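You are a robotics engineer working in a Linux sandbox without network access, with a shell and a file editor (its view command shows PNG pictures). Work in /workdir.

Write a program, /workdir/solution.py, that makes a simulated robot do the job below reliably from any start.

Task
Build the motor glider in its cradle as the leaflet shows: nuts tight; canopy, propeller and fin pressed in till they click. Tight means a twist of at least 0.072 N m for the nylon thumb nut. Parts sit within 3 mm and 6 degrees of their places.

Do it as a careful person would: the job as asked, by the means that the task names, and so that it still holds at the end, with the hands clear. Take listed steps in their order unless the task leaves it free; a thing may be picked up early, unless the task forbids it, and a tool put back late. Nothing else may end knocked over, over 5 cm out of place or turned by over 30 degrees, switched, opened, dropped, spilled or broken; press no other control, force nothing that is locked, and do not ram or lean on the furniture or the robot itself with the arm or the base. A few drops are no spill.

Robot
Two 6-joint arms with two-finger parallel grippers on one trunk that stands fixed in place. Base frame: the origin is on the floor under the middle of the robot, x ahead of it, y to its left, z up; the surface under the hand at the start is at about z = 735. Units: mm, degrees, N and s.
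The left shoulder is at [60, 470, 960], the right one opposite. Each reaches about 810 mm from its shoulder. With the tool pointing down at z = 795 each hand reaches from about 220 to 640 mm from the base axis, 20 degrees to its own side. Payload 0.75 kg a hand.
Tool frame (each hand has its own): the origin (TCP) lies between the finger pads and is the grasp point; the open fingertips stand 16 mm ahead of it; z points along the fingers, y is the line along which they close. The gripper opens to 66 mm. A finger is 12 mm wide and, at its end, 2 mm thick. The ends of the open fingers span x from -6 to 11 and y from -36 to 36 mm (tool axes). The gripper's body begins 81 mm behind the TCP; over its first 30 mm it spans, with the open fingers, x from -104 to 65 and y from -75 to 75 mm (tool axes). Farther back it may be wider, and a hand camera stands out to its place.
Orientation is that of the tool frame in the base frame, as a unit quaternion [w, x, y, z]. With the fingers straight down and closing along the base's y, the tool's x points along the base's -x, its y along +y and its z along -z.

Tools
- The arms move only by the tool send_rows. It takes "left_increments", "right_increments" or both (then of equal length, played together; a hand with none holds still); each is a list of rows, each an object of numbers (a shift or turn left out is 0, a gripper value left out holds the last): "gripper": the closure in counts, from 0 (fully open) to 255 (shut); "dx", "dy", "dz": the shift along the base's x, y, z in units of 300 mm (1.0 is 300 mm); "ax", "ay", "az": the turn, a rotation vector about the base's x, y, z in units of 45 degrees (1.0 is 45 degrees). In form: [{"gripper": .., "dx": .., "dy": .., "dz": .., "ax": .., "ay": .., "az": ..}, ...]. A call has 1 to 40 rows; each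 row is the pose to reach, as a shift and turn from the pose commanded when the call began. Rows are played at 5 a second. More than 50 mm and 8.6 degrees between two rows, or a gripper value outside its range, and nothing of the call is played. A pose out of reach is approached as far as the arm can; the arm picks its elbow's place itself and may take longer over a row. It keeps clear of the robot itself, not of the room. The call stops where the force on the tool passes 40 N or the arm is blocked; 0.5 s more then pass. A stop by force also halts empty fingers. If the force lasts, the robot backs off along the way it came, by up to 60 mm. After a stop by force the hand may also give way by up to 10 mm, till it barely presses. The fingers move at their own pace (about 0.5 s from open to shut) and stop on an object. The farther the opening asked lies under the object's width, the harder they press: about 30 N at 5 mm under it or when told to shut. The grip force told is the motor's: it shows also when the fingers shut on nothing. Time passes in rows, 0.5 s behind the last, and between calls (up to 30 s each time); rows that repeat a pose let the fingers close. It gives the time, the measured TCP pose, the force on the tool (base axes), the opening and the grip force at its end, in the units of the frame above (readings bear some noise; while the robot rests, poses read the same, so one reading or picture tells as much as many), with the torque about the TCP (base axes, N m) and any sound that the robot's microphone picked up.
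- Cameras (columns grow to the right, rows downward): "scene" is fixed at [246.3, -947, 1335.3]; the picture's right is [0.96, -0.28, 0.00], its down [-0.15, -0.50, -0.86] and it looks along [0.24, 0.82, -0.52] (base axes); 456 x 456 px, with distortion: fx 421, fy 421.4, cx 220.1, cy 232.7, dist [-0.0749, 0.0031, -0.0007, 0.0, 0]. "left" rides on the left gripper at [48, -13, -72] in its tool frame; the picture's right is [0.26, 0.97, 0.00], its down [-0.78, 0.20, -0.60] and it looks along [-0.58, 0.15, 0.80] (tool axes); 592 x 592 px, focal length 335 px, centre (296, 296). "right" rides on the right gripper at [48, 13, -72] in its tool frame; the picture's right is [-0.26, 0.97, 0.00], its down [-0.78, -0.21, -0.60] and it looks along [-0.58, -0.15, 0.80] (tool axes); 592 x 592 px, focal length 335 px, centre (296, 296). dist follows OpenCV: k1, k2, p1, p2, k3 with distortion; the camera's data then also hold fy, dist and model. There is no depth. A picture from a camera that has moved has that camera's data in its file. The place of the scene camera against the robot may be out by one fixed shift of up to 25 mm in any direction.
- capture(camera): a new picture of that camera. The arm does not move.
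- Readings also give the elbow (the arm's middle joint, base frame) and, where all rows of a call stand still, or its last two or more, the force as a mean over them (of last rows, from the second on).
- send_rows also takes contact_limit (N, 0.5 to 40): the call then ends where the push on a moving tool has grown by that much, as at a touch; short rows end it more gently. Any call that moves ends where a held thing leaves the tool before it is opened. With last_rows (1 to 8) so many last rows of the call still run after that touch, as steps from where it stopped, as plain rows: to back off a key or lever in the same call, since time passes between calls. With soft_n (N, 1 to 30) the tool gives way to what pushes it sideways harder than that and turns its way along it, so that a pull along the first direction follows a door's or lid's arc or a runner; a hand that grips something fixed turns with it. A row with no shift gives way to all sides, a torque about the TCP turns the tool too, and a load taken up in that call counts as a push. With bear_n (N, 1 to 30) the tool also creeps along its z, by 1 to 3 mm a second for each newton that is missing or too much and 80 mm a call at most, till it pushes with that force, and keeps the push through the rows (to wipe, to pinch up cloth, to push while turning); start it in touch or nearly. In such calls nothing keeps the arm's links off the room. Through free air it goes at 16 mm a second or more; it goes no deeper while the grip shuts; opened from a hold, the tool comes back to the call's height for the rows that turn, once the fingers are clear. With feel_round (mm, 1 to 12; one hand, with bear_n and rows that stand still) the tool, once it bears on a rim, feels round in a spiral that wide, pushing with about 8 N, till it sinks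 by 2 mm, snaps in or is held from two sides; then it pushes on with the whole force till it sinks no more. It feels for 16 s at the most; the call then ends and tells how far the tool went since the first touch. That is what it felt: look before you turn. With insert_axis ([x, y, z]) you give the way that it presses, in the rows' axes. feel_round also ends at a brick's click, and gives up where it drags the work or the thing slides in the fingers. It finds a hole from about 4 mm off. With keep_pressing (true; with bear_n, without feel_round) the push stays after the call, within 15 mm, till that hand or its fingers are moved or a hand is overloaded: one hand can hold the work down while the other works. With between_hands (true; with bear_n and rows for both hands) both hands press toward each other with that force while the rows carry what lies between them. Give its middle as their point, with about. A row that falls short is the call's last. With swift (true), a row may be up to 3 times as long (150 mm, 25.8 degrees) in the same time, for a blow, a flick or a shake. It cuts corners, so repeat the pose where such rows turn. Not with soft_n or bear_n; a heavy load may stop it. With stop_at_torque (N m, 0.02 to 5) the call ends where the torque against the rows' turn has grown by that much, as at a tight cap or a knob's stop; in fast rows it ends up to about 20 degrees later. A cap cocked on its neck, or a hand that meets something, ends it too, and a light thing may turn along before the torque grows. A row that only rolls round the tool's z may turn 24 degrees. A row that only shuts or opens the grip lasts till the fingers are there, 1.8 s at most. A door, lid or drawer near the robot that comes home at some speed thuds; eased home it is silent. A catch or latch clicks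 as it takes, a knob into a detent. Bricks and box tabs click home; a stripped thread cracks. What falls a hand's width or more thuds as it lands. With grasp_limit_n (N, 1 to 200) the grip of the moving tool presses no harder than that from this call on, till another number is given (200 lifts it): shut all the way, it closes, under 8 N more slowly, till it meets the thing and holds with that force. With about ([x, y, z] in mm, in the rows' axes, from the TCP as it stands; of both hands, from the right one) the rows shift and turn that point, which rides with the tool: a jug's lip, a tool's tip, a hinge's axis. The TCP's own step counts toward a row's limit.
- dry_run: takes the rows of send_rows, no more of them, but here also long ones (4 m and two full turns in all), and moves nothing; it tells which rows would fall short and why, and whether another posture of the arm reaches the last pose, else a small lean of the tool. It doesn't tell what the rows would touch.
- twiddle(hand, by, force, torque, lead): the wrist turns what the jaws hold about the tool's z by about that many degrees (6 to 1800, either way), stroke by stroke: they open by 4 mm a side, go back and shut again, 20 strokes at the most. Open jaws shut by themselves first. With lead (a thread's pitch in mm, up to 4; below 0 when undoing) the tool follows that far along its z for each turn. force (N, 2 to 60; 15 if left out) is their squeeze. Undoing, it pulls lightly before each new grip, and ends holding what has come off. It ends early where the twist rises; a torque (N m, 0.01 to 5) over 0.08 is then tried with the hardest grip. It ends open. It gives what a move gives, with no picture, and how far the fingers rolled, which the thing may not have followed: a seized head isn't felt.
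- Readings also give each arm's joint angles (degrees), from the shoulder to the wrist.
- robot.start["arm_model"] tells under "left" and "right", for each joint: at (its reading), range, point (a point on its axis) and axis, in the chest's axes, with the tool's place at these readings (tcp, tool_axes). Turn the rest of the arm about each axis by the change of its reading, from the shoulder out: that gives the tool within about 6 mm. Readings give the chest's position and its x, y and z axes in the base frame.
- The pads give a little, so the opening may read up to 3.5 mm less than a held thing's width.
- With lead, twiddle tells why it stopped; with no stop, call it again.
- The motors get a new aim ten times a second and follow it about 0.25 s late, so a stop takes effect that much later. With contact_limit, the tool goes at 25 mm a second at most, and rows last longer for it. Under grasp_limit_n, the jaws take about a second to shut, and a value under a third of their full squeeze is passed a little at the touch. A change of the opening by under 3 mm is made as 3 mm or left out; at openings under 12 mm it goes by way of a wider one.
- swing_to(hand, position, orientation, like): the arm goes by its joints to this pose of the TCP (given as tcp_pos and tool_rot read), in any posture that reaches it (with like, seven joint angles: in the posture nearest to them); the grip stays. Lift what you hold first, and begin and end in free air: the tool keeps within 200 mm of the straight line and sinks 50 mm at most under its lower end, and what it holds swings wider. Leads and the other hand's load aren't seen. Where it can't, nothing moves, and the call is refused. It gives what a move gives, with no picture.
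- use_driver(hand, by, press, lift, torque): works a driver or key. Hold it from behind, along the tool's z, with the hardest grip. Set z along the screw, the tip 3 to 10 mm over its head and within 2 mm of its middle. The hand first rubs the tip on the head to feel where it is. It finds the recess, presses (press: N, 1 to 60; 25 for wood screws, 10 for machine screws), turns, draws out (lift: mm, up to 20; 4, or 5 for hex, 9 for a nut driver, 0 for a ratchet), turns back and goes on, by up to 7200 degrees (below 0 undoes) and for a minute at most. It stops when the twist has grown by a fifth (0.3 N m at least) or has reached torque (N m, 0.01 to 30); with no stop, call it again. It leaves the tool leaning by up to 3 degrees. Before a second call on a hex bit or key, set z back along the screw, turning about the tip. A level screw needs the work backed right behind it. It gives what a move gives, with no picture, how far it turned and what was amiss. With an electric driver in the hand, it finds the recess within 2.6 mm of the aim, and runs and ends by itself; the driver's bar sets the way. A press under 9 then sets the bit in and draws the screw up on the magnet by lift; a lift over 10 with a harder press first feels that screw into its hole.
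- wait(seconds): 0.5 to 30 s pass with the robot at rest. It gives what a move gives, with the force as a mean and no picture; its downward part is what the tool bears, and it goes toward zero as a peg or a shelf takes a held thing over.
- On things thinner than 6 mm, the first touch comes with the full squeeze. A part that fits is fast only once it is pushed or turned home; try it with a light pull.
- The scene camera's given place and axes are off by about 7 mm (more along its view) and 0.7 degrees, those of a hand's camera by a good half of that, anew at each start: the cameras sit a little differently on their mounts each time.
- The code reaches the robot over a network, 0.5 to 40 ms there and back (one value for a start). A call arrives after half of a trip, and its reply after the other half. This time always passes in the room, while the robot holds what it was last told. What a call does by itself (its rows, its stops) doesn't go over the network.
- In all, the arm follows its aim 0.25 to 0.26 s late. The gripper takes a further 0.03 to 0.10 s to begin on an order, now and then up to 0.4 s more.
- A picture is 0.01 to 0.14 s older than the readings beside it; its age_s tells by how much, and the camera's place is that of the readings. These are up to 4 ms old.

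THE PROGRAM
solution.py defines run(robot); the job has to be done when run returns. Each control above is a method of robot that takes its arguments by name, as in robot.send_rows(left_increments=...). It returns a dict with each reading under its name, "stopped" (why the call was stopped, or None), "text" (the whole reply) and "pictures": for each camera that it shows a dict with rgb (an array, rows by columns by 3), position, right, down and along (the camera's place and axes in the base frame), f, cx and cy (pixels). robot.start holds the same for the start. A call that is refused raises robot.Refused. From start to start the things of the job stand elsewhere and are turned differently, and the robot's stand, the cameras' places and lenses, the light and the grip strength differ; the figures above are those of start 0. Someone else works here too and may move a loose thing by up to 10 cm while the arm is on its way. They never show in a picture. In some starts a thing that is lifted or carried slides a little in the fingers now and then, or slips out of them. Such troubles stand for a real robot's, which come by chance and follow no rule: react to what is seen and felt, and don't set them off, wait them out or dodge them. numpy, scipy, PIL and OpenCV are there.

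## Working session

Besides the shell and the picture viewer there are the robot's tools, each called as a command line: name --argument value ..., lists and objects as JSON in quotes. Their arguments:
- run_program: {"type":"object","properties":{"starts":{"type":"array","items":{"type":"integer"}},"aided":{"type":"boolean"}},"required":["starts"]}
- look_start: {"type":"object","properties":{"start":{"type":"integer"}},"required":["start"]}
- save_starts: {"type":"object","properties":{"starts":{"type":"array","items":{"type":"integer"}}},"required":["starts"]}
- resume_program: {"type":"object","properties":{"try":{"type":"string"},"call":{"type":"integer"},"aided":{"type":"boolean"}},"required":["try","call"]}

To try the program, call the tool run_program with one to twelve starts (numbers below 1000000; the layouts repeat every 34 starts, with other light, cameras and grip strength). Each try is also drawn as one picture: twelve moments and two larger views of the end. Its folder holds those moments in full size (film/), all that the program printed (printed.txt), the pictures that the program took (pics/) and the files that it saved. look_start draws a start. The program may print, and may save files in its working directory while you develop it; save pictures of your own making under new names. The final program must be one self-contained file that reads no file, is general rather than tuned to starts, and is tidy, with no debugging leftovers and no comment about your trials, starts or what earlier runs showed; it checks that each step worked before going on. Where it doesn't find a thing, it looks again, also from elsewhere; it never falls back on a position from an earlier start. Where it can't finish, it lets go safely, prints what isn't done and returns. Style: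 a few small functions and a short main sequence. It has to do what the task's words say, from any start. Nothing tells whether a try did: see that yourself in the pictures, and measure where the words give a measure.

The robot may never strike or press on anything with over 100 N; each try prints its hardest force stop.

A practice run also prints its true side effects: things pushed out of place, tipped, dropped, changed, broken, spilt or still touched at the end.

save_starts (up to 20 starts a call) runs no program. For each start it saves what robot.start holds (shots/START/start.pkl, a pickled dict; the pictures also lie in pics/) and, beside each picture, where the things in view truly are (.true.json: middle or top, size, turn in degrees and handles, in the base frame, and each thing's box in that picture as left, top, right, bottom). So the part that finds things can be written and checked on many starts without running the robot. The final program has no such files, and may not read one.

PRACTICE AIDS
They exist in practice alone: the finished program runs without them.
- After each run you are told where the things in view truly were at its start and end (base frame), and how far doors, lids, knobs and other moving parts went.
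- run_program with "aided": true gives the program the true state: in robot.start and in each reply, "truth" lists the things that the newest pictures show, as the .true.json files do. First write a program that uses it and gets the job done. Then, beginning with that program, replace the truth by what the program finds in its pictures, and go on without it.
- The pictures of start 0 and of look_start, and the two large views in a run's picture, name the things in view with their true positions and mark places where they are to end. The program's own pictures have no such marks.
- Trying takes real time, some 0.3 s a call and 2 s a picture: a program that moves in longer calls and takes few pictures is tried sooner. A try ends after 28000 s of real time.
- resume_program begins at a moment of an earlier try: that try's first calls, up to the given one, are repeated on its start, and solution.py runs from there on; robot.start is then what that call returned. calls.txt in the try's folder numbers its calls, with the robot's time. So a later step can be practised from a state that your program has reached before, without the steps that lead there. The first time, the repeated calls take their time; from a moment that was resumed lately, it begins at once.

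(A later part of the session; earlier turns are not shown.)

```bash
cd /workdir; cat src/d_arm.py
```

```text
from c_view import *  #DEV


# ---------------------------------------------------------------- the arms

UPPER_ARM, FOREARM, HAND = np.array([59.55, 0.0, 300.0]), 300.0, 199.8
LOWEST, HIGHEST = np.array([-120, -90, 27, -150, 12, -166]), np.array([120, 66, 160, 150, 120, 166])
STICTION = np.array([0.23, 0.42, 0.3, 0.07, 0.07, 0.07])
STIFFNESS = np.radians([43, 265, 227, 78, 37, 10.4]) * 1000
SCATTER = spread(0.8, 0.8, 0.8, 0.25, 0.25, 0.25)


def tool_for(joints):
    """The tool's pose, from the shoulder."""
    upper = rot(joints[0] * Z) @ rot(joints[1] * Y)
    fore = upper @ rot(joints[2] * Y)
    hand = fore @ rot(joints[3] * Z) @ rot(joints[4] * Y) @ rot(joints[5] * Z)
    return pose(upper @ UPPER_ARM + FOREARM * fore[:, 2] + HAND * hand[:, 2], hand)


def joints_for(tools):
    """Joint angles for one or many tool poses; out of reach the arm is stretched toward them."""
    wrist = tools[..., :3, 3] - HAND * tools[..., :3, 2]
    (x, y, z), far, upper, crook = np.moveaxis(wrist, -1, 0), norm(wrist, axis=-1), norm(UPPER_ARM), np.arctan2(*UPPER_ARM[::2])
    waist = np.arctan2(y, x)
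    shoulder = np.arctan2(np.hypot(x, y), z) - np.arccos(np.clip((far ** 2 + upper ** 2 - FOREARM ** 2) / (2 * upper * far), -1, 1)) - crook
    elbow = np.arccos(np.clip((far ** 2 - upper ** 2 - FOREARM ** 2) / (2 * upper * FOREARM), -1, 1)) + crook
    (cw, cp), (sw, sp) = np.cos([waist, shoulder + elbow])[..., None], np.sin([waist, shoulder + elbow])[..., None]
    out, side, up = cw * tools[..., 0, :3] + sw * tools[..., 1, :3], cw * tools[..., 1, :3] - sw * tools[..., 0, :3], tools[..., 2, :3]
    down, along = cp * out - sp * up, sp * out + cp * up
    return np.degrees(np.stack([waist, shoulder, elbow, np.arctan2(side[..., 2], down[..., 2]), np.arccos(np.clip(along[..., 2], -1, 1)),
                                np.arctan2(along[..., 1], -along[..., 0])], -1))


def spare(joints):
    """How far the joints are from the nearest end of their working range."""
    return np.minimum(joints - LOWEST, HIGHEST - joints).min(-1)


def slopes(function, values, about=None):
    """How the pose that a function gives changes with each of its values."""
    here = function(values)
    return np.array([between(here, function(values + step), about) for step in 0.01 * np.eye(len(values))]).T / 0.01


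def subdivided(path, shift=32.0, turn=7.0):
    """A path of joint angles in steps that move the tool by no more than these."""
    result = []
    for start, end in zip(path, path[1:]):
        tools = [tool_for(joints) for joints in np.linspace(start, end, 7)]
        steps = np.array([between(a, b) for a, b in zip(tools, tools[1:])])
        count = 6 * max(norm(steps[:, :3], axis=1).max() / shift, norm(steps[:, 3:], axis=1).max() / turn)
        result += list(np.linspace(start, end, int(count) + 2)[1:])
    return np.array(result)


def camera_of(picture):
    return pose(picture['position'], np.array([picture['right'], picture['down'], picture['along']]).T)


class Arm:
    """One arm with its hand and camera. It learns how its readings differ from where the hand truly is."""

    def __init__(self, robot, side):
        self.robot, self.side = robot, side
        self.shoulder = np.add(robot.start['chest position'], robot.start['arm_model'][side]['point'][1])
        self.errors = np.zeros(24)
        self.error_doubt = spread(40, 40, 8, 0.7, 0.7, 0.7, 0.7, 0.7, 0.7, 3, 3, 3, 1, 1, 1, 0.4, 0.4, 0.4, *np.sqrt(np.diag(SCATTER)))
        self.read(robot.start)
        self.mount = inv(tool_for(self.joints)) @ pose(-self.shoulder) @ camera_of(robot.start['pictures'][side])
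        self.mount_doubt, self.looked_from = spread(4, 4, 4, 0.4, 0.4, 0.4), self.joints
        self.ready = self.located = False
        self.load = self.hold = self.aim = None

    def read(self, reply):
        w, *axis = reply[self.side + '_tool_rot']
        turn = 2 * np.degrees(np.arctan2(norm(axis), w)) * unit(np.array(axis))
        self.joints = joints_for(pose(reply[self.side + '_tcp_pos'] - self.shoulder, turn))
        self.gap = reply[self.side + '_finger_gap']
        self.force, self.moment = np.array(reply[self.side + '_wrist_force']), np.array(reply[self.side + '_moment'])
        return reply

    def ends(self, errors):
        """What the errors put before and behind the chain of joints; the last six hold only near the present posture."""
        tip = errors[12:18] + errors[18:]
        return pose(self.shoulder - (520, 0, 747) + errors[:3], errors[3:6]), pose(tip[:3], tip[3:])

    def tool_at(self, joints, errors=None):
        errors = self.errors if errors is None else errors
        base, tip = self.ends(errors)
        return base @ tool_for(joints + errors[6:12]) @ tip

    def joints_at(self, tools):
        base, tip = self.ends(self.errors)
        return joints_for(inv(base) @ tools @ inv(tip)) - self.errors[6:12]

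    @property
    def tool(self):
        return self.tool_at(self.joints)

    @property
    def hand(self):
        return fingers(self.gap), self.tool

    # ------------------------------------------------------------ seeing

    def capture(self):
        return self.robot.capture(camera=self.side)['pictures'][self.side]

    def camera_at(self, errors):
        return self.tool_at(self.joints, errors) @ self.mount

    def look(self, picture=None):
        """Takes a picture, and improves the arm's calibration by what it shows of the board."""
        picture = picture or self.capture()
        kept = np.r_[np.ones(18), np.full(6, 0.97 * np.exp(-norm(self.joints - self.looked_from) / 40))]
        self.errors, self.error_doubt, self.looked_from = kept * self.errors, np.outer(kept, kept) * self.error_doubt, self.joints
        self.error_doubt[18:, 18:] += (1 - kept[-1] ** 2) * SCATTER
        view, change = View(picture, self.camera_at(self.errors)), slopes(self.camera_at, self.errors)
        doubt = change @ self.error_doubt @ change.T + SCATTER
        if np.diag(doubt)[:3].max() > 7 ** 2 or np.diag(doubt)[3:].max() > 1.5 ** 2:
            doubt = view.find_board(doubt, (fingers(self.gap - 6), self.tool))
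        weight = view.fit_grid(doubt) if doubt is not None and self.ready else None
        self.located = weight is not None
        if self.located:
            self.calibrate(view.camera, inv(weight) + SCATTER / 100)
        view.camera = self.camera_at(self.errors)
        return view

    def calibrate(self, camera, doubt):
        """Fits the errors to a pose that the camera is measured to have."""
        before = self.errors
        for _ in range(3):
            change = slopes(self.camera_at, self.errors)
            gain = self.error_doubt @ change.T @ inv(change @ self.error_doubt @ change.T + doubt)
            self.errors = before + gain @ (between(self.camera_at(self.errors), camera) + change @ (self.errors - before))
        self.error_doubt = self.error_doubt - gain @ change @ self.error_doubt
        self.error_doubt = (self.error_doubt + self.error_doubt.T) / 2

    def find_fingers(self, picture):
        """Measures where the camera sits on the hand, if the fingers stand out well enough for that."""
        view, shape, doubt = View(picture, self.mount), fingers(self.gap), self.mount_doubt
        shifts = corners(*np.outer(np.sqrt(np.diag(doubt)[:3]), np.linspace(-1.5, 1.5, 9)))
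        guess = pose(shifts[view.contrasts(shape, pose(), shifts).argmax()] * (not self.ready))
        found, doubt, agree, expected = view.fit(shape, guess, doubt, reaches=(6, 4, 2))
        note('fingers', agree, expected, between(pose(), found))  #DEV
        if agree > 0.85 * expected:
            self.mount, self.mount_doubt, self.ready = inv(found) @ self.mount, 4 * doubt + spread(0.1, 0.1, 0.2, 0.05, 0.05, 0.05), True

    # ------------------------------------------------------------ moving

    def step(self, steps, gap=None, **options):
        """Sends shifts and turns from the pose last commanded."""
        rows = [dict(zip(('dx', 'dy', 'dz', 'ax', 'ay', 'az'), step)) for step in (np.array(steps) / (300, 300, 300, 45, 45, 45)).tolist()]
        for row, opening in zip(rows, np.broadcast_to(gap, len(rows)) if gap is not None else ()):
            row['gripper'] = int(np.clip((66.2 - opening) / 0.2612, 0, 255)) if opening else 255
        reply = self.read(self.robot.send_rows(**{self.side + '_increments': rows}, **options))
        if self.aim is not None:
            self.aim = None if reply['stopped'] else moved(self.aim, steps[-1])
        return reply

    def send(self, aims, gap=None, touching=False, **options):
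        """Sends joint angles. In free air the arm is taken to be where it was last sent; in touch its aim is kept track of."""
        start = tool_for(self.joints) if self.aim is None else self.aim
        self.aim = start if touching else None
        return self.step([between(start, tool_for(aim)) for aim in aims], gap, **options)

    def play(self, path, gap=None, **options):
        """Goes through joint angles from where the arm is now, a little ahead of them to overcome friction."""
        lead = STICTION * np.tanh(np.diff(np.vstack([self.joints, path]), axis=0) / 0.1)
        return self.send(np.vstack([path + lead, path[-1] + lead[-1], path[-1]]), gap, **options)

    def follow(self, path, gap=None):
        """Goes along a path of any length through free air."""
        path = subdivided([self.joints, *path])
        while len(path):
            turns = [norm(rotvec(tool_for(joints) @ inv(tool_for(self.joints)))) for joints in path[:36]]
            count = int(np.sum(np.maximum.accumulate(turns) < 150))
            stopped = self.play(path[:count], gap)['stopped']
            if stopped and 'reach' not in stopped and 'short' not in stopped:
                raise Trouble(stopped)
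            path = path[count:]
            path = subdivided([self.joints, *path], 40, 8) if len(path) else path

    def glide(self, goal, gap=None, step=10.0, **options):
        """Goes to a tool pose near by on a straight line."""
        start, change = self.tool, between(self.tool, goal)
        count = int(max(norm(change[:3]) / step, norm(change[3:]) / 5)) + 1
        path = self.joints_at(np.array([moved(start, change * share) for share in np.linspace(0, 1, count + 1)[1:]]))
        path[:, 2] = np.maximum(path[:, 2], 17)
        return self.play(path, gap, **options)

    def close_in(self, goal, straight, way=Z, gap=None):
        """Backs off and comes to a pose, on a straight line for the last stretch.

        The joints always arrive from the same side, so friction shifts them alike each time and a repeat makes up for it.
        """
        axes = self.ends(self.errors)[0][:3, :3]
        step, way = (between(self.tool, goal).reshape(2, 3) @ axes).ravel(), way @ axes
        aside = rot(self.joints[0] * Z) @ (-9, 8, 14) + 8 * (way - way[2] * Z)
        clear, top = max(straight + step[:3] @ way, 0) * way, step + np.r_[straight * way + aside, 0, 0, 0]
        start = np.r_[clear, 0, 0, 0]
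        count = int(max(norm((top - start)[:3]) / 20, norm(top[3:]) / 4)) + 2
        rows = [start] * (1 + int(norm(clear) / 10)) if clear.any() else []
        rows = [row * (index + 1) / len(rows) for index, row in enumerate(rows)] + [*np.linspace(start, top, count)[1:], top, top]
        rows += [top - np.r_[share * aside, 0, 0, 0] for share in (0.3, 0.55, 0.8)]
        rows += [step + np.r_[height * way, 0, 0, 0] for height in np.linspace(straight, 0, int(straight / 3) + 2)]
        self.step(rows, gap)

    def miss(self, goal, point):
        """How far a point that rides with the tool is from its mark at the goal, and how far the tool is turned."""
        return between(goal, self.tool, point)

    def giving(self, force, point):
        """How far beyond its joint angles the arm must aim to push with a force at a point."""
        return np.degrees(slopes(self.tool_at, self.joints, point)[:3].T @ force) / STIFFNESS

    def push(self, goal, force, point, rows=4):
        """Aims for a pose and beyond it, so that the tool pushes with a force if it is held up there."""
        start = self.joints if self.aim is None else joints_for(self.aim)
        end = self.joints_at(goal) + self.giving(force, point)
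        count = max(rows, len(subdivided([start, end], 25, 5)))
        return self.send([*np.linspace(start, end, count + 1)[1:], end], touching=True)

    def relax(self):
        """Takes back whatever the arm aims beyond where it is."""
        if self.aim is not None:
            self.send(subdivided([joints_for(self.aim), self.joints], 15, 3))

    def grip(self, gap, **options):
        self.step([np.zeros(6)], gap, **options)
```

```bash
cd /workdir; cat src/e_kit.py src/f_plan.py
```

```text
from d_arm import *  #DEV


# ---------------------------------------------------------------- the parts and how to hold them

def pinches(point, axis, width, leans, cost=0.0, skews=(0,)):
    """Tool poses in a part's frame that close along an axis on a point, each with the width held and a cost."""
    result = []
    for lean, side, skew in itertools.product(leans, (1, -1), skews):
        across = rot(skew * Z) @ axis
        along = rot(lean * across) @ (X if axis[2] else -Z)
        turn = np.c_[np.cross(side * across, along), side * across, along]
        result.append((pose(point - turn @ PINCH, turn), width / np.cos(np.radians(skew)) + abs(skew) / 5, cost + abs(skew) / 5))
    return result


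def box_pinches(size, high):
    result = pinches(high * Z, X, size[0], range(-55, 56, 5)) + pinches(high * Z, Y, size[1], range(-55, 56, 5), 0.3)
    return result + [grip for axis, width in zip((X, Y, Z), size) for grip in pinches(size[2] / 2 * Z, axis, width, range(0, 360, 15), 1)]


def rests(shape):
    """The poses in which a shape lies on a level top at the origin, the upright one first."""
    planes, result = ConvexHull(shape.points).equations, []
    heights = -(planes[:, :3] @ shape.middle + planes[:, 3])
    for down in (-Z, X, -X, Y, -Y, Z):
        best = np.argmin(heights + 1000 * (planes[:, :3] @ down < 0.95))
        axis = np.cross(planes[best, :3], -Z)
        turn = rot(angle(planes[best, :3], -Z) * (unit(axis) if norm(axis) > 1e-6 else Y))
        result.append(pose(heights[best] * Z - turn @ shape.middle, turn))
    return result


class Part:
    """A piece of the kit. Its seat is in the fuselage's frame; it goes in against its way, and over its depth."""

    def __init__(self, name, shape, seat, depth, grips, twins=1, home=None, way=Z, clicks=False, squeeze=200):
        self.name, self.shape, self.seat, self.depth, self.way, self.clicks = name, shape, pose(seat), depth, way, clicks
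        self.grips, self.widths, self.costs = map(np.array, zip(*grips))
        self.twins = np.array([pose(turn=turn * Z) for turn in np.arange(twins) * 360 / twins])
        self.rests, self.cloud = rests(shape), shape.cloud(6)
        self.frame, self.done, self.squeeze = home, False, squeeze


def kit():
    """The parts in the leaflet's order."""
    leans = range(-55, 56, 5)
    battery, receiver = Shape([Solid(bevelled(16, 44, 20, 1.5), YELLOW)]), Shape([Solid(bevelled(14, 22, 20, 1.5), DARK)])
    parts = [Part('battery', battery, (0, 136, 54), 10, box_pinches((16, 44, 20), 15), 2),
             Part('receiver', receiver, (0, 96, 54), 10, box_pinches((14, 22, 20), 15), 2)]
    grips = pinches((0, 5, 15), X, 11, range(-55, 11, 5)) + pinches(15 * Z, Y, 22, leans) + box_pinches((11, 22, 20), 15)[92:]
    parts += [Part('servo', servo_shape(), (0, y, 54), 10, grips) for y in (-39, -71)]
    grips = [grip for y in (0, -25, 25) for grip in pinches((0, y, 6), X, 42, leans, abs(y) / 15, (0, -15, 15, -30, 30))]
    parts.append(Part('canopy', canopy_shape(), (0, 123.3, DECK), 16, grips, clicks=True))
    parts.append(Part('propeller', propeller_shape(), (0, 200, 56), 12, pinches((0, 16, -1), X, 26, leans),
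                      home=pose((2, 370, 21), 8.5 * Y), way=Y, clicks=True))
    grips = [grip for x in (18, 21, 24) for grip in pinches((x, 0, -2), Y, 58, leans, x / 6)[::2]]
    parts.append(Part('tailplane', tailplane_shape(), (0, -176, DECK), 4, grips, home=pose((20, -285, 10)), squeeze=12))
    parts.append(Part('fin', fin_shape(), (0, -176, 53), 16, pinches((0, -6, 50), X, 5, leans), home=pose((100, -385, 0)), clicks=True))
    grips = [grip for lean in range(-50, -24, 5) for grip in pinches((0, 40, 9) - rot(lean * X) @ (3 * Z), X, 32, [lean])]
    parts.append(Part('wing', WING, (0, 28, 80), 20, grips, home=WING_HOME, squeeze=25))
    grips = pinches(7.5 * Z, X, 15.5, range(-135, 136, 5)) + pinches(6 * Z, Z, 12, range(0, 360, 15), 1)
    return parts + [Part('nut', nut_shape(), (0, y, WING_TOP), 11, grips, 24) for y in STUDS]
from e_kit import *  #DEV


# ---------------------------------------------------------------- planning

class Bench:
    """The arms and what is known of the things on the table."""

    def __init__(self, robot):
        self.arms = [Arm(robot, side) for side in ('left', 'right')]
        self.parts, self.fuselage = kit(), FUSELAGE_HOME

    def things(self, but=None):
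        loads = [arm.load for arm in self.arms]
        lying = [(part.shape, part.frame) for part in self.parts if part is not but and part not in loads and part.frame is not None]
        return [(GROUND, pose()), (STANDS, pose()), (FUSELAGE, self.fuselage)] + lying

    def room(self, points, slack, but=None):
        """The least room between some points and the things."""
        return min(shape.distance(apply(inv(frame), points), slack) for shape, frame in self.things(but))

    def opening(self, part, frame, grip):
        """How far the fingers can open round a part in a grip without touching anything, or None."""
        tool, width = frame @ part.grips[grip], part.widths[grip]
        points, slack = hand_cloud(width + 1.5)
        if part.shape.distance(apply(part.grips[grip], points), 0 * slack) < 0 or self.room(apply(tool, points), slack, part) < 1:
            return None
        for gap in np.minimum(width + np.array([22, 14, 7]), 66):
            points, slack = hand_cloud(gap)
            if self.room(apply(tool, points), slack, part) > (gap - width) / 8:
                return gap
        return None

    def hold_costs(self, part, frames, way=Z):
        """How awkward each grip is for each arm with the part at each frame; inf where it is out of reach."""
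        tools = np.asarray(frames)[:, None] @ part.grips
        leans = np.degrees(np.arccos(np.clip(-tools[..., 2, 2], -1, 1)))
        fair = leans < np.where(tools[..., 2, 0] > 0, 46, 56)
        costs = np.full((len(frames), len(self.arms), len(part.grips)), np.inf)
        for index, arm in enumerate(self.arms):
            left = np.minimum(spare(arm.joints_at(tools[fair])), spare(arm.joints_at(pose(way * (part.depth + 8)) @ tools[fair])))
            costs[:, index][fair] = np.where(left > 0, (leans[fair] / 25) ** 2 + 8 / (np.abs(left) + 4), np.inf)
        return costs + part.costs

    def spots(self, part, count=36):
        """Free places on the board for putting a part down, well spread."""
        half = norm(part.shape.high - part.shape.low) / 2
        places = corners(np.arange(-175, 130, 15), np.arange(-420, 421, 30), [0])
        things = self.things(part)[1:]
        free = np.min([solid.distance(apply(inv(frame), places + lift * Z)) for shape, frame in things for solid in shape.solids
                       for lift in (8, 50)], 0)
        free = np.minimum(np.minimum(free, 70), (BOARD_HALF - np.abs(places[:, :2])).min(1) + 8) - half
        chosen = []
        for index in np.argsort(-free):
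            if free[index] > 6 and all(norm(places[index] - places[other]) > 70 for other in chosen):
                chosen.append(index)
        return places[chosen][:count], 25 / (free[chosen][:count] + 10)

    def chain(self, part, frames, costs, starts, goals):
        """The cheapest way from one of the first frames to one of the last, as (from, to, arm, grip) for each carry."""
        checked = {}
        while True:
            ends = np.where(np.arange(len(frames)) >= len(frames) - goals, 0, np.inf)
            stages = []
            for _ in range(3):
                totals = costs + ends[:, None, None]
                finish = costs + totals.min(0)
                stages.append((totals.argmin(0), finish))
                ends = np.minimum(ends, finish.min((1, 2)) + 5)
                ends[:starts] = np.inf
            here = int(finish[:starts].min((1, 2)).argmin())
            if np.isinf(finish[here].min()):
                return None
            carries = []
            while here < len(frames) - goals:
                targets, finish = stages.pop()
                arm, grip = np.unravel_index(finish[here].argmin(), finish[here].shape)
                carries.append((here, targets[arm, grip], arm, grip))
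                here = targets[arm, grip]
            for node, grip in [(node, grip) for *nodes, _, grip in carries for node in nodes]:
                if (node, grip) not in checked:
                    checked[node, grip] = self.opening(part, frames[node], grip)
                if checked[node, grip] is None:
                    costs[node, :, grip] = np.inf
                    break
            else:
                return carries

    def plan(self, part):
        """The next carry toward a part's seat: the arm, the grip, the frames it goes from and to, and whether it is the last."""
        starts, goals = part.frame @ part.twins, self.fuselage @ part.seat @ part.twins
        first, last = self.hold_costs(part, starts), self.hold_costs(part, goals, part.way)
        last[:, :, np.abs(part.grips[:, :3, 1]).max(1) < 0.999] = np.inf
        frames, costs = np.r_[starts, goals], np.r_[first, last]
        carries = self.chain(part, frames, costs, len(starts), len(goals))
        for lying in ([part.rests[:1], part.rests[:3]] if carries is None else []):
            places, crowded = self.spots(part)
            stops = np.array([pose(place, turn * Z) @ rest for place in places for turn in range(0, 360, 30) for rest in lying]).reshape(-1, 4, 4)
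            middle = self.hold_costs(part, stops) + np.repeat(crowded, 12 * len(lying))[:, None, None]
            frames, costs = np.r_[starts, stops, goals], np.r_[first, middle, last].astype('f4')
            carries = self.chain(part, frames, costs, len(starts), len(goals))
            if carries:
                break
        if carries is None:
            raise Trouble(f'the {part.name} cannot be reached')
        start, end, arm, grip = carries[0]
        return self.arms[arm], grip, frames[start], frames[end], len(carries) == 1

    def route(self, arm, goal, gap):
        """Joint angles that lead to the goal's, over whatever is in the way."""
        points, slack = hand_cloud(gap)
        points = np.r_[points[::4], np.zeros((0, 3)) if arm.load is None else apply(arm.hold, arm.load.cloud)]

        def room(joints):
            return self.room(apply(arm.tool_at(joints), points), np.zeros(len(points)))

        needed = min(20, room(arm.joints) - 1, room(goal) - 1)
        for lift in (0, 4, 8, 14, 22, 32):
            up = np.array([0, -lift, 0, 0, 0, 0])
            path = [arm.joints + up, goal + up, goal] if lift else [goal]
            over = subdivided([arm.joints + up, goal + up], 15, 6)
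            if all(room(joints) > (20 if lift else needed) for joints in over):
                break
        return path

    def travel(self, arm, goal, gap=None):
        """Takes a hand to a pose in free air."""
        joints = np.clip(arm.joints_at(goal), LOWEST - 4, HIGHEST + 4)
        arm.follow(self.route(arm, joints, arm.gap if gap is None else max(gap, arm.gap)), gap)
```

```bash
cd /workdir; cat src/h_job.py dev/harness.py dev/x1.py dev/x8.py
```

```text
from f_plan import *  #DEV


# ---------------------------------------------------------------- handling the parts

def screens(bench, arm, but=None):
    """What may hide a part, or the fuselage, from an arm's camera."""
    held = [] if arm.load in (None, but) else [(arm.load.shape, arm.tool @ arm.hold)]
    return bench.things(but)[1:] + [arm.hand] + held


def measure(bench, arm, view, part, reaches=(12, 6, 3, 2)):
    """Refines where a resting part is; tells whether it is there."""
    middle = apply(part.frame, part.shape.middle)
    frame, _, agree, expected = view.fit(part.shape, part.frame, spread(4, 4, 0.2, 0.3, 0.3, 8), screens(bench, arm, part), reaches, middle)
    note('measure', part.name, agree, expected, between(part.frame, frame, middle))  #DEV
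    if agree > max(12, 0.55 * expected):
        part.frame = frame
        return True
    return False


def squashed(arm):
    """The shape of the held part; foam is narrower in the grip."""
    if arm.load.squeeze > 50:
        return arm.load.shape
    return arm.load.shape.at(np.diag([*(1 + (min((arm.gap + 1) / arm.width, 1) - 1) * arm.hold[1, :3].round() ** 2), 1]))


def measure_load(bench, arm, view, doubt):
    """Refines how a part sits in the fingers, searching farther where it has slipped; tells whether it is there."""
    tool, part, shape = arm.tool, arm.load, squashed(arm)
    pinch, others = apply(tool, PINCH), screens(bench, arm, part)
    fits = [view.fit(shape, tool @ arm.hold, turned(doubt, tool), others, (10, 5, 3, 2), pinch)]
    if fits[0][2] < 0.8 * fits[0][3]:
        shifts = corners(np.arange(-9, 10, 1.5), [0], np.arange(-6, 10, 1.5))
        holds = [moved(arm.hold, np.r_[0, 0, 0, turn * Y], PINCH) for turn in range(-24, 25, 4)]
        scores = np.array([view.contrasts(shape, tool @ hold, shifts @ hold[:3, :3]) for hold in holds])
        turn, shift = np.unravel_index(scores.argmax(), scores.shape)
        fits.append(view.fit(shape, tool @ moved(holds[turn], shifts[shift]), turned(spread(2, 1, 2, 2, 4, 2), tool), others, (8, 5, 3, 2), pinch))
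    frame, _, agree, expected = max(fits, key=lambda fit: fit[2] / (fit[3] + 10) * (1.1 if fit is fits[0] else 1))
    note('load', part.name, [fit[2:] for fit in fits], between(arm.hold, inv(tool) @ frame, PINCH))  #DEV
    if agree > max(12, 0.5 * expected):
        arm.hold = inv(tool) @ frame
        return True
    return False


def measure_fuselage(bench, arm, view, point, sunk=0.3):
    """Refines where the fuselage lies, which has a little play in its cradle and gives under a push."""
    others = [thing for thing in screens(bench, arm) if thing[0] is not FUSELAGE]
    guess = moved(FUSELAGE_HOME, bench.fuselage[1, 3] * Y)
    frame, _, agree, expected = view.fit(FUSELAGE, guess, spread(0.7, 3, sunk, sunk / 4, 0.5, 0.2), others, (10, 5, 3, 2), point)
    note('fuselage', agree, expected, between(FUSELAGE_HOME, frame, point))  #DEV
    if agree > max(25, 0.6 * expected):
        bench.fuselage = frame
        return True
    return False


def park(bench, arm):
    side = 1 if arm.side == 'left' else -1
    bench.travel(arm, arm.tool_at(np.array([-12 * side, -8, 95, 0, 85, 0])), 66)


def rehearse(arm, goal, straight, way=Z):
    """Practises an approach short of its end, until the hand arrives on the mark."""
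    for attempt in range(4):
        arm.close_in(goal, straight, way)
        miss = arm.miss(goal, apply(goal, PINCH))
        note('rehearsed', miss)  #DEV
        if norm(miss[:3]) < 2.5:
            break


def pick(bench, arm, part, grip, frame):
    """Takes a part off the table."""
    part.frame, width = frame, part.widths[grip]
    gap = bench.opening(part, frame, grip)
    pinch = apply(frame @ part.grips[grip], PINCH)
    near = apply(frame, part.cloud)
    rise = near[norm((near - pinch)[:, :2], axis=1) < 45, 2].max() - pinch[2] + 6
    bench.travel(arm, pose((rise + 10) * Z) @ frame @ part.grips[grip] @ pose(-25 * Z), gap)
    if not measure(bench, arm, arm.look(), part):
        raise Trouble(f'the {part.name} is not where it was')
    rehearse(arm, pose((rise + 2) * Z) @ part.frame @ part.grips[grip], rise)
    measure(bench, arm, arm.look(), part)
    goal = part.frame @ part.grips[grip]
    for attempt in range(5):
        arm.close_in(goal, rise)
        miss = arm.miss(goal, apply(goal, PINCH))
        note('at grip', miss, arm.force)  #DEV
        if norm(miss[:3]) < 1.6 + 0.3 * attempt:
            break
    arm.grip(0, grasp_limit_n=part.squeeze)
    arm.step([np.zeros(6)] * 3)
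    note('gripped', arm.gap, width, arm.miss(goal, apply(goal, PINCH)), arm.force)  #DEV
    if not width - (4.5 if part.squeeze > 50 else 22) < arm.gap < width + 3:
        raise Trouble(f'the {part.name} was missed')
    arm.load, arm.hold, arm.width = part, inv(arm.tool) @ part.frame, width
    measure_load(bench, arm, arm.look(), spread(2, 2, 1, 1, 1, 3))
    arm.glide(pose((part.depth + 15) * Z) @ arm.tool)


def sight_seat(bench, arm):
    """Holds the part where it hides least of its seat, and measures both."""
    part, mouth, choices = arm.load, seat_at(bench, arm.load, arm.load.depth)[:3, 3], []
    for shift in ((0, 0, 25), (-30, 0, 25), (30, 0, 25), (0, -45, 30), (0, 45, 30), (0, 70, 25)):
        tool = pose(shift) @ holding(bench, arm, part.depth + 5)
        view = View.planned(tool @ arm.mount)
        points, tangents, _ = view.samples(FUSELAGE, bench.fuselage, [(part.shape, tool @ arm.hold), (fingers(arm.gap), tool)])
        weights = 1 / (1 + (norm(apply(bench.fuselage, points) - mouth, axis=1) / 60) ** 2)
        if spare(arm.joints_at(tool)) > -4:
            choices.append((min(*(weights @ tangents[:, :2] ** 2), 12) - norm(shift) / 15, shift, tool))
    _, shift, tool = max(choices, key=lambda choice: choice[0])
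    note('sight', shift, [round(choice[0]) for choice in choices])  #DEV
    bench.travel(arm, tool)
    view = arm.look()
    measure_load(bench, arm, view, spread(0.7, 0.3, 0.7, 0.3, 1, 0.3))
    measure_fuselage(bench, arm, view, mouth)


def seat_at(bench, part, height):
    return bench.fuselage @ pose(part.way * height) @ part.seat


def holding(bench, arm, height):
    """The tool's pose with the held part that far out of its seat."""
    return seat_at(bench, arm.load, height) @ inv(arm.hold)


def offset(bench, arm):
    """How far the held part is out of its seat, and how far beside it."""
    shift = between(seat_at(bench, arm.load, 0), arm.tool @ arm.hold)[:3]
    return shift @ arm.load.way, shift - shift @ arm.load.way * arm.load.way


def check_load(bench, arm, sunk=0.3):
    """Measures the held part and the fuselage from where the hand is."""
    view = arm.look()
    measure_load(bench, arm, view, spread(0.7, 0.3, 0.7, 0.5, 2, 0.3))
    measure_fuselage(bench, arm, view, seat_at(bench, arm.load, arm.load.depth)[:3, 3], sunk)
    note('offset', *offset(bench, arm), rotvec(arm.tool @ arm.hold @ inv(seat_at(bench, arm.load, 0))))  #DEV


def hover(bench, arm):
    """Brings the held part in front of its seat."""
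    part = arm.load
    sight_seat(bench, arm)
    rehearse(arm, holding(bench, arm, part.depth + 7), 12, part.way)
    check_load(bench, arm)


def enter(bench, arm):
    """Offers the held part to its seat again and again, until it goes in instead of meeting the rim."""
    part, allowance = arm.load, np.zeros(3)
    height = max(part.depth - 7, -2)
    for attempt in range(12):
        arm.close_in(pose(allowance) @ holding(bench, arm, height), 12 - allowance @ part.way, part.way)
        out, aside = offset(bench, arm)
        note('peck', out - height, aside, arm.force)  #DEV
        allowance = 0.4 * aside + (out - height) * part.way
        if out < max(height, 0) + 1.5 or attempt % 3 == 2:
            check_load(bench, arm, 2)
            if offset(bench, arm)[0] < max(height, 0) + 2.5:
                return
    raise Trouble(f'the {part.name} does not go in')


def press(bench, arm):
    """Pushes the held part home: lightly, or harder and harder until it clicks."""
    part, clicked = arm.load, False
    for force in np.arange(3, 32, 1.5) if part.clicks else [2]:
        clicked = bool(arm.push(holding(bench, arm, 0), -force * part.way, seat_at(bench, part, 0)[:3, 3], 2).get('heard'))
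        note('push', force, *offset(bench, arm), arm.force)  #DEV
        if clicked:
            break
    arm.relax()
    check_load(bench, arm, 2)
    return clicked


def release(bench, arm, gap):
    """Opens the fingers and draws them clear."""
    part = arm.load
    part.frame, arm.load = arm.tool @ arm.hold, None
    arm.grip(gap)
    arm.glide(pose(35 * Z) @ arm.tool)
import sys,os,pickle,time,re
sys.path[:0]=['/workdir/src','/workdir/dev']
import numpy as np
np.set_printoptions(precision=2,suppress=True,linewidth=200)
import a_geom,d_arm,f_plan
from a_geom import *
S=dict(n=0,t=0,truth={},views=0,bench=None,tag='')
def fmt(a): return '%.2f'%a if isinstance(a,(float,np.floating)) else re.sub(r'\s+',' ',str(a))
def say(*a):
    with open('log.txt','a') as f: f.write('%d %.0fs v%d '%(S['n'],S['t'],S['views']-1)+' '.join(map(fmt,a))+'\n')
a_geom.HOOKS[:]=[say]
class Logged:
    def __init__(s,r): s.r=r;s.start=r.start;s.Refused=r.Refused;s.keep(r.start)
    def keep(s,r):
        for t in r.get('truth') or []: S['truth'][t['name']]=[u for u in r['truth'] if u['name']==t['name']]
    def __getattr__(s,name):
        def call(**k):
            r=getattr(s.r,name)(**k);S['n']+=1;S['t']=r.get('time',S['t']);s.keep(r)
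            extra={a:b for a,b in r.items() if not a.startswith(('left','right','chest','time','text','stopped','pictures','truth','stops so','taken'))}
            if r.get('stopped') or extra: say('!!',r.get('stopped') or '',extra)
            if name!='capture':
                with open('calls.pkl','ab') as f: pickle.dump((S['n'],name,k,{a:b for a,b in r.items() if a not in('pictures','truth')}),f)
            return r
        return call
if not hasattr(d_arm.Arm,'look0'):
    d_arm.Arm.look0=d_arm.Arm.look
if not hasattr(d_arm.Arm,'calibrate0'): d_arm.Arm.calibrate0=d_arm.Arm.calibrate
def calibrate(self,camera,doubt):
    new=between(self.camera_at(self.errors),camera);self.calibrate0(camera,doubt);say('look',self.side[0],'new',new,'res',between(self.camera_at(self.errors),camera))
d_arm.Arm.calibrate=calibrate
def look(self,picture=None):
    picture=picture or self.capture();v=self.look0(picture);B=S['bench']
    if not self.located: say('look',self.side[0],'no grid')
    dump(B,'v%03d.pkl'%S['views'],dict(pic=picture,camera=v.camera,side=self.side,truth=dict(S['truth'])));S['views']+=1
    return v
d_arm.Arm.look=look
def state(B):
    return dict(fuselage=B.fuselage,parts=[{k:v for k,v in p.__dict__.items() if k in('frame','done','sure','seat')} for p in B.parts],
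      arms=[{k:(B.parts.index(v) if k=='load' and v is not None else v) for k,v in a.__dict__.items() if k!='robot'} for a in B.arms],extra={k:v for k,v in B.__dict__.items() if k not in('arms','parts','fuselage')})
def dump(B,name,more={}):
    pickle.dump(dict(state=state(B),n=S['n'],**more),open(name,'wb'))
def restore(st,robot=None):
    B=f_plan.Bench.__new__(f_plan.Bench);B.parts=f_plan.kit();B.fuselage=st['fuselage'];B.arms=[];B.__dict__.update(st.get('extra',{}))
    for p,d in zip(B.parts,st['parts']): p.__dict__.update({k:v for k,v in d.items() if k!='seat' or 'seat2' in st.get('extra',{})})
    for d in st['arms']:
        a=d_arm.Arm.__new__(d_arm.Arm);a.aim=None;a.__dict__.update(d);a.robot=robot
        if a.load is not None: a.load=B.parts[a.load]
        if len(a.errors)==18:
            a.errors=np.r_[a.errors,np.zeros(6)];P=np.zeros((24,24));P[:18,:18]=a.error_doubt*4;P[18:,18:]=d_arm.SCATTER;a.error_doubt=P;a.looked_from=a.joints;a.ready=a.located=True
        B.arms.append(a)
    return B
def checkpoint(name): say('CHECKPOINT',name,S['n']);dump(S['bench'],'cp_%s.pkl'%name);print('cp',name,S['n'],end='; ')
def begin(robot,resume=None,n=None):
    R=Logged(robot)
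    if resume:
        d=pickle.load(open(resume,'rb'));B=restore(d['state'],R);S['n']=n or d['n']
        for a in B.arms:
            if a.side+'_tcp_pos' in robot.start: a.read(robot.start)
    else: B=f_plan.Bench(R)
    B.seat2=1;S['bench']=B;return R,B
def origin():
    for n,o in (('blue project board',(0,0)),('glider fuselage',(15,-4)),('glider wing',(-115,0)),('glider fin',(100,-388))):
        if n in S['truth']: return np.round((np.array(S['truth'][n][0]['centre'][:2])-o-(5,0))/10)*10+(5,0)
def from_truth(B,only=None):
    b=origin()
    for name in('battery','receiver','servo','canopy','nut'):
        P=[p for p in B.parts if p.name==name and not p.done and (only is None or p is only)];T=[t for n,l in S['truth'].items() if name in n for t in l if t['centre'][2]<790]
        for p,t in zip(P,T): p.frame=pose((t['centre'][0]-b[0],t['centre'][1]-b[1],t['foot_top_z'][0]-747),(0,0,t['yaw']+90))
def truth(name):
    b=origin();return [(np.array(t['centre'])-np.r_[b,747],t['yaw']+90,t['tilt'],np.array(t['foot_top_z'])-747) for n,l in S['truth'].items() if name in n for t in l]
def start_no(): return int(os.getcwd().split('start')[-1])
from harness import *
from h_job import *
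def view_pose(arm,target,dist=260,az=0,el=62):
    along=rot(az*Z)@rot(el*Y)@X;R=rot(az*Z)@rot((el-53)*Y)@np.diag([-1.,1,-1])
    return pose(np.array(target)-dist*along-R@arm.mount[:3,3],R)
def startup(B):
    for arm in B.arms:
        p=arm.robot.start['pictures'][arm.side];arm.find_fingers(p);arm.look(p)
    for arm,s in zip(B.arms[::-1],(-1,1)):
        for (t,az,el),gap in zip((((-20,120*s,0),-45*s,60),((0,300*s,0),15*s,70),((20,330*s,0),-10*s,50)),(66,30,66)):
            g=view_pose(arm,t,300,az,el);B.travel(arm,g,gap if arm.ready else 66);p=arm.capture();arm.find_fingers(p);arm.look(p)
from harness import *
from h_job import *
from x1 import startup,view_pose
def do(B,part):
    if part.frame is None: from_truth(B,part)
    arm,grip,a,b,last=B.plan(part);say('PLAN',part.name,arm.side,grip,last,'lean',angle((b@part.grips[grip])[:3,2],-Z),arm.joints_at(b@part.grips[grip]))
    other=B.arms[arm is B.arms[0]]
    if abs(other.tool[1,3])<400 or other.tool[2,3]<150: park(B,other)
    gap=B.opening(part,b,grip);pick(B,arm,part,grip,a);part.seat=inv(B.fuselage)@b;hover(B,arm);i=B.parts.index(part);checkpoint('over%d'%i)
    enter(B,arm);say('clicked',press(B,arm));release(B,arm,gap);part.done=True
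    v=arm.look();measure(B,arm,v,part);say('ENDED',between(seat_at(B,part,0),part.frame),'truth',truth(part.name),truth('fusel'));checkpoint('done%d'%i)
def run(robot):
    k=start_no();R,B=begin(robot);startup(B);checkpoint('seen');from_truth(B)
    for i in {7:(4,5),2:(4,5),11:(6,7),0:(6,7),25:(6,7),1:(6,7)}[k]:
        try: do(B,B.parts[i])
        except Trouble as t: say('TROUBLE',t);return
```

```bash
cd /workdir; cat dev/x7.py; cat dev/sim.py; cat dev/lg; cat dev/sv.py
```

```text
from x8 import *
def rows(arm,aims,start):
    st=np.array([between(start,tool_for(a)) for a in aims])/(300,300,300,45,45,45)
    return [dict(zip(('dx','dy','dz','ax','ay','az'),s)) for s in st.tolist()]
def run(robot):
    k=start_no();R,B=begin(robot);startup(B);checkpoint('seen');from_truth(B);F={12:12,11:20,3:28}[k]
    goals=[]
    for arm,s in zip(B.arms,(1,-1)):
        c=corners(np.arange(-100,1,10),s*np.arange(330,431,10),[0]);free=[min(sh.distance(apply(inv(f),[q+8*Z]),np.zeros(1)) for sh,f in B.things()[1:])+.02*abs(q[1])+.02*q[0] for q in c]
        q=c[np.argmax(free)];T=pose(q,np.diag([-1.,1,-1]))@pose(-PINCH);goals.append(T);say('spot',q,max(free))
        B.travel(arm,pose(40*Z)@T,0);arm.look();arm.close_in(T,15);arm.push(T,-F*Z,q);say('pressed',apply(arm.tool,PINCH),arm.force)
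    checkpoint('pressed')
    for dx0,dx1 in ((0,-20),(-20,-50),(-50,-100)):
        inc={}
        for arm,T in zip(B.arms,goals):
            aims=[]
            for dx in list(np.linspace(dx0,dx1,int(abs(dx1-dx0)/5)+1)[1:])+[dx1]:
                G=pose(dx*X)@T;q=arm.joints_at(G);aims.append(q+np.degrees(slopes(arm.tool_at,q,apply(G,PINCH))[:3].T@(-F*Z))/STIFFNESS)
            inc[arm.side+'_increments']=rows(arm,aims,arm.aim);arm.aim=tool_for(aims[-1])
        r=R.send_rows(**inc)
        for arm,T in zip(B.arms,goals): arm.read(r);say('drag',dx1,apply(arm.tool,PINCH)-apply(T,PINCH),arm.force)
        R.capture(camera='scene');say([t['centre'] for t in S['truth']['blue project board']],S['truth']['blue project board'][0]['yaw'])
    for arm in B.arms: arm.relax();arm.glide(pose(60*Z)@arm.tool)
    checkpoint('pulled')
from dv import *
from f_plan import *
class R: pass
def truth_of(k):
    TT={}
    for f in glob.glob(f'/workdir/shots/{k}/pics/*.true.json'):
        for t in json.load(open(f))['things']: TT[t['name'],tuple(t['centre'])]=t
    TT=list(TT.values())
    b=np.array([np.array(t['centre'][:2])-o for t in TT for n,o in (('fuselage',(15,-4)),('wing',(-115,0)),('fin',(100,-388))) if n in t['name']][0])
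    return TT,b
def frame_of(t,b,part,k=0):
    rest=part.rests[0]
    if t['tilt']>60 and part.name!='propeller':
        rest=part.rests[3+k%2] if part.name=='receiver' and t['foot_top_z'][1]-t['foot_top_z'][0]>20 else part.rests[1+k%2]
    z=-12 if t['foot_top_z'][0]<740 and not 5<t['tilt']<60 else 0
    return pose((t['centre'][0]-b[0],t['centre'][1]-b[1],z),(0,0,t['yaw']+90))@rest
def bench_for(k):
    r=R();r.start=pickle.load(open(f'/workdir/shots/{k}/start.pkl','rb'));B=Bench(r);TT,b=truth_of(k)
    for a in B.arms: a.errors[:2]=520-b[0],-b[1]
    for t in TT:
        for p in B.parts:
            if p.frame is None and p.name in t['name']: p.frame=frame_of(t,b,p,k);break
    return B,b
def lean(T): return angle(T[:3,2],-Z)
if __name__=='__main__':
  for k in map(int,sys.argv[1:]) if sys.argv[1:] else range(34):
    B,b=bench_for(k);out=[]
    for p in B.parts[:-3]+B.parts[-2:]+B.parts[-3:-2]:
        if p.frame is None: out.append(p.name[:3]+':?');continue
        s='';t=time.time()
        try:
            for i in range(4):
                arm,g,a,e,last=B.plan(p);s+='%s%s%d/%d'%(arm.side[0].upper(),'xyz'[np.abs(p.grips[g,:3,1]).argmax()],lean(a@p.grips[g]),lean(e@p.grips[g]));p.frame=e
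                if last: break
        except Trouble: s+='FAIL';p.frame=B.fuselage@p.seat
        out.append(p.name[:3]+':'+s+('(%.0fs)'%(time.time()-t) if time.time()-t>2 else ''))
    print(k,b.astype(int),' '.join(out),flush=True)
#!/bin/bash
# usage: lg RUNPREFIX_start [from-line] ; prints the log without look lines
d=$(ls -d /workdir/runs/$1* | head -1); grep -v ' look . new' $d/log.txt | grep -v -E ' (spare|mount|fingers) ' | cut -d' ' -f1,3- | sed 's/array//g; s/np.float64//g' | tail -n ${2:-200} | cut -c1-${W:-150}
"""sv.py run v1 v2 ...: draws logged views with the model edges (state of the next view's dump if it exists)"""
from dv import *
from harness import restore
from h_job import *
def rd(r): return sorted(glob.glob(f'/workdir/runs/{r}*'))[0]
def load(r,i):
    d=pickle.load(open(rd(r)+'/v%03d.pkl'%i,'rb'));B=restore(d['state']);arm=B.arms[d['side']=='right'];return B,arm,View(d['pic'],d['camera']),d
if __name__=='__main__':
    ims=[];A=sys.argv[2:];size=int(A.pop(0)[1:]) if A[0][0]=='s' else 592
    for a in A:
        i,*f=a.split(':');B,arm,v,d=load(sys.argv[1],int(i));items=[(FUSELAGE,FUSELAGE_HOME if 'h' in f else B.fuselage),arm.hand]+[(p.shape,arm.tool@arm.hold if p is arm.load else p.frame) for p in B.parts if p.frame is not None]
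        box=None
        for z in f:
            if z.isdigit(): w=int(z);c=v.project(apply(arm.tool,PINCH+(0,0,8)));x0,y0=np.clip(c-w/2,0,592-w).astype(int);box=(x0,y0,w,w)
        ims.append(lab(draw(v,[] if 'n' in f else items,box=box or (0,0,592,592),size=size,gam=.8),a))
    n=min(len(ims),max(1,1500//size));ims+=[0*ims[0]]*(-len(ims)%n)
    cv2.imwrite('/workdir/pics/m.png',np.vstack([np.hstack(ims[i:i+n]) for i in range(0,len(ims),n)]))
```

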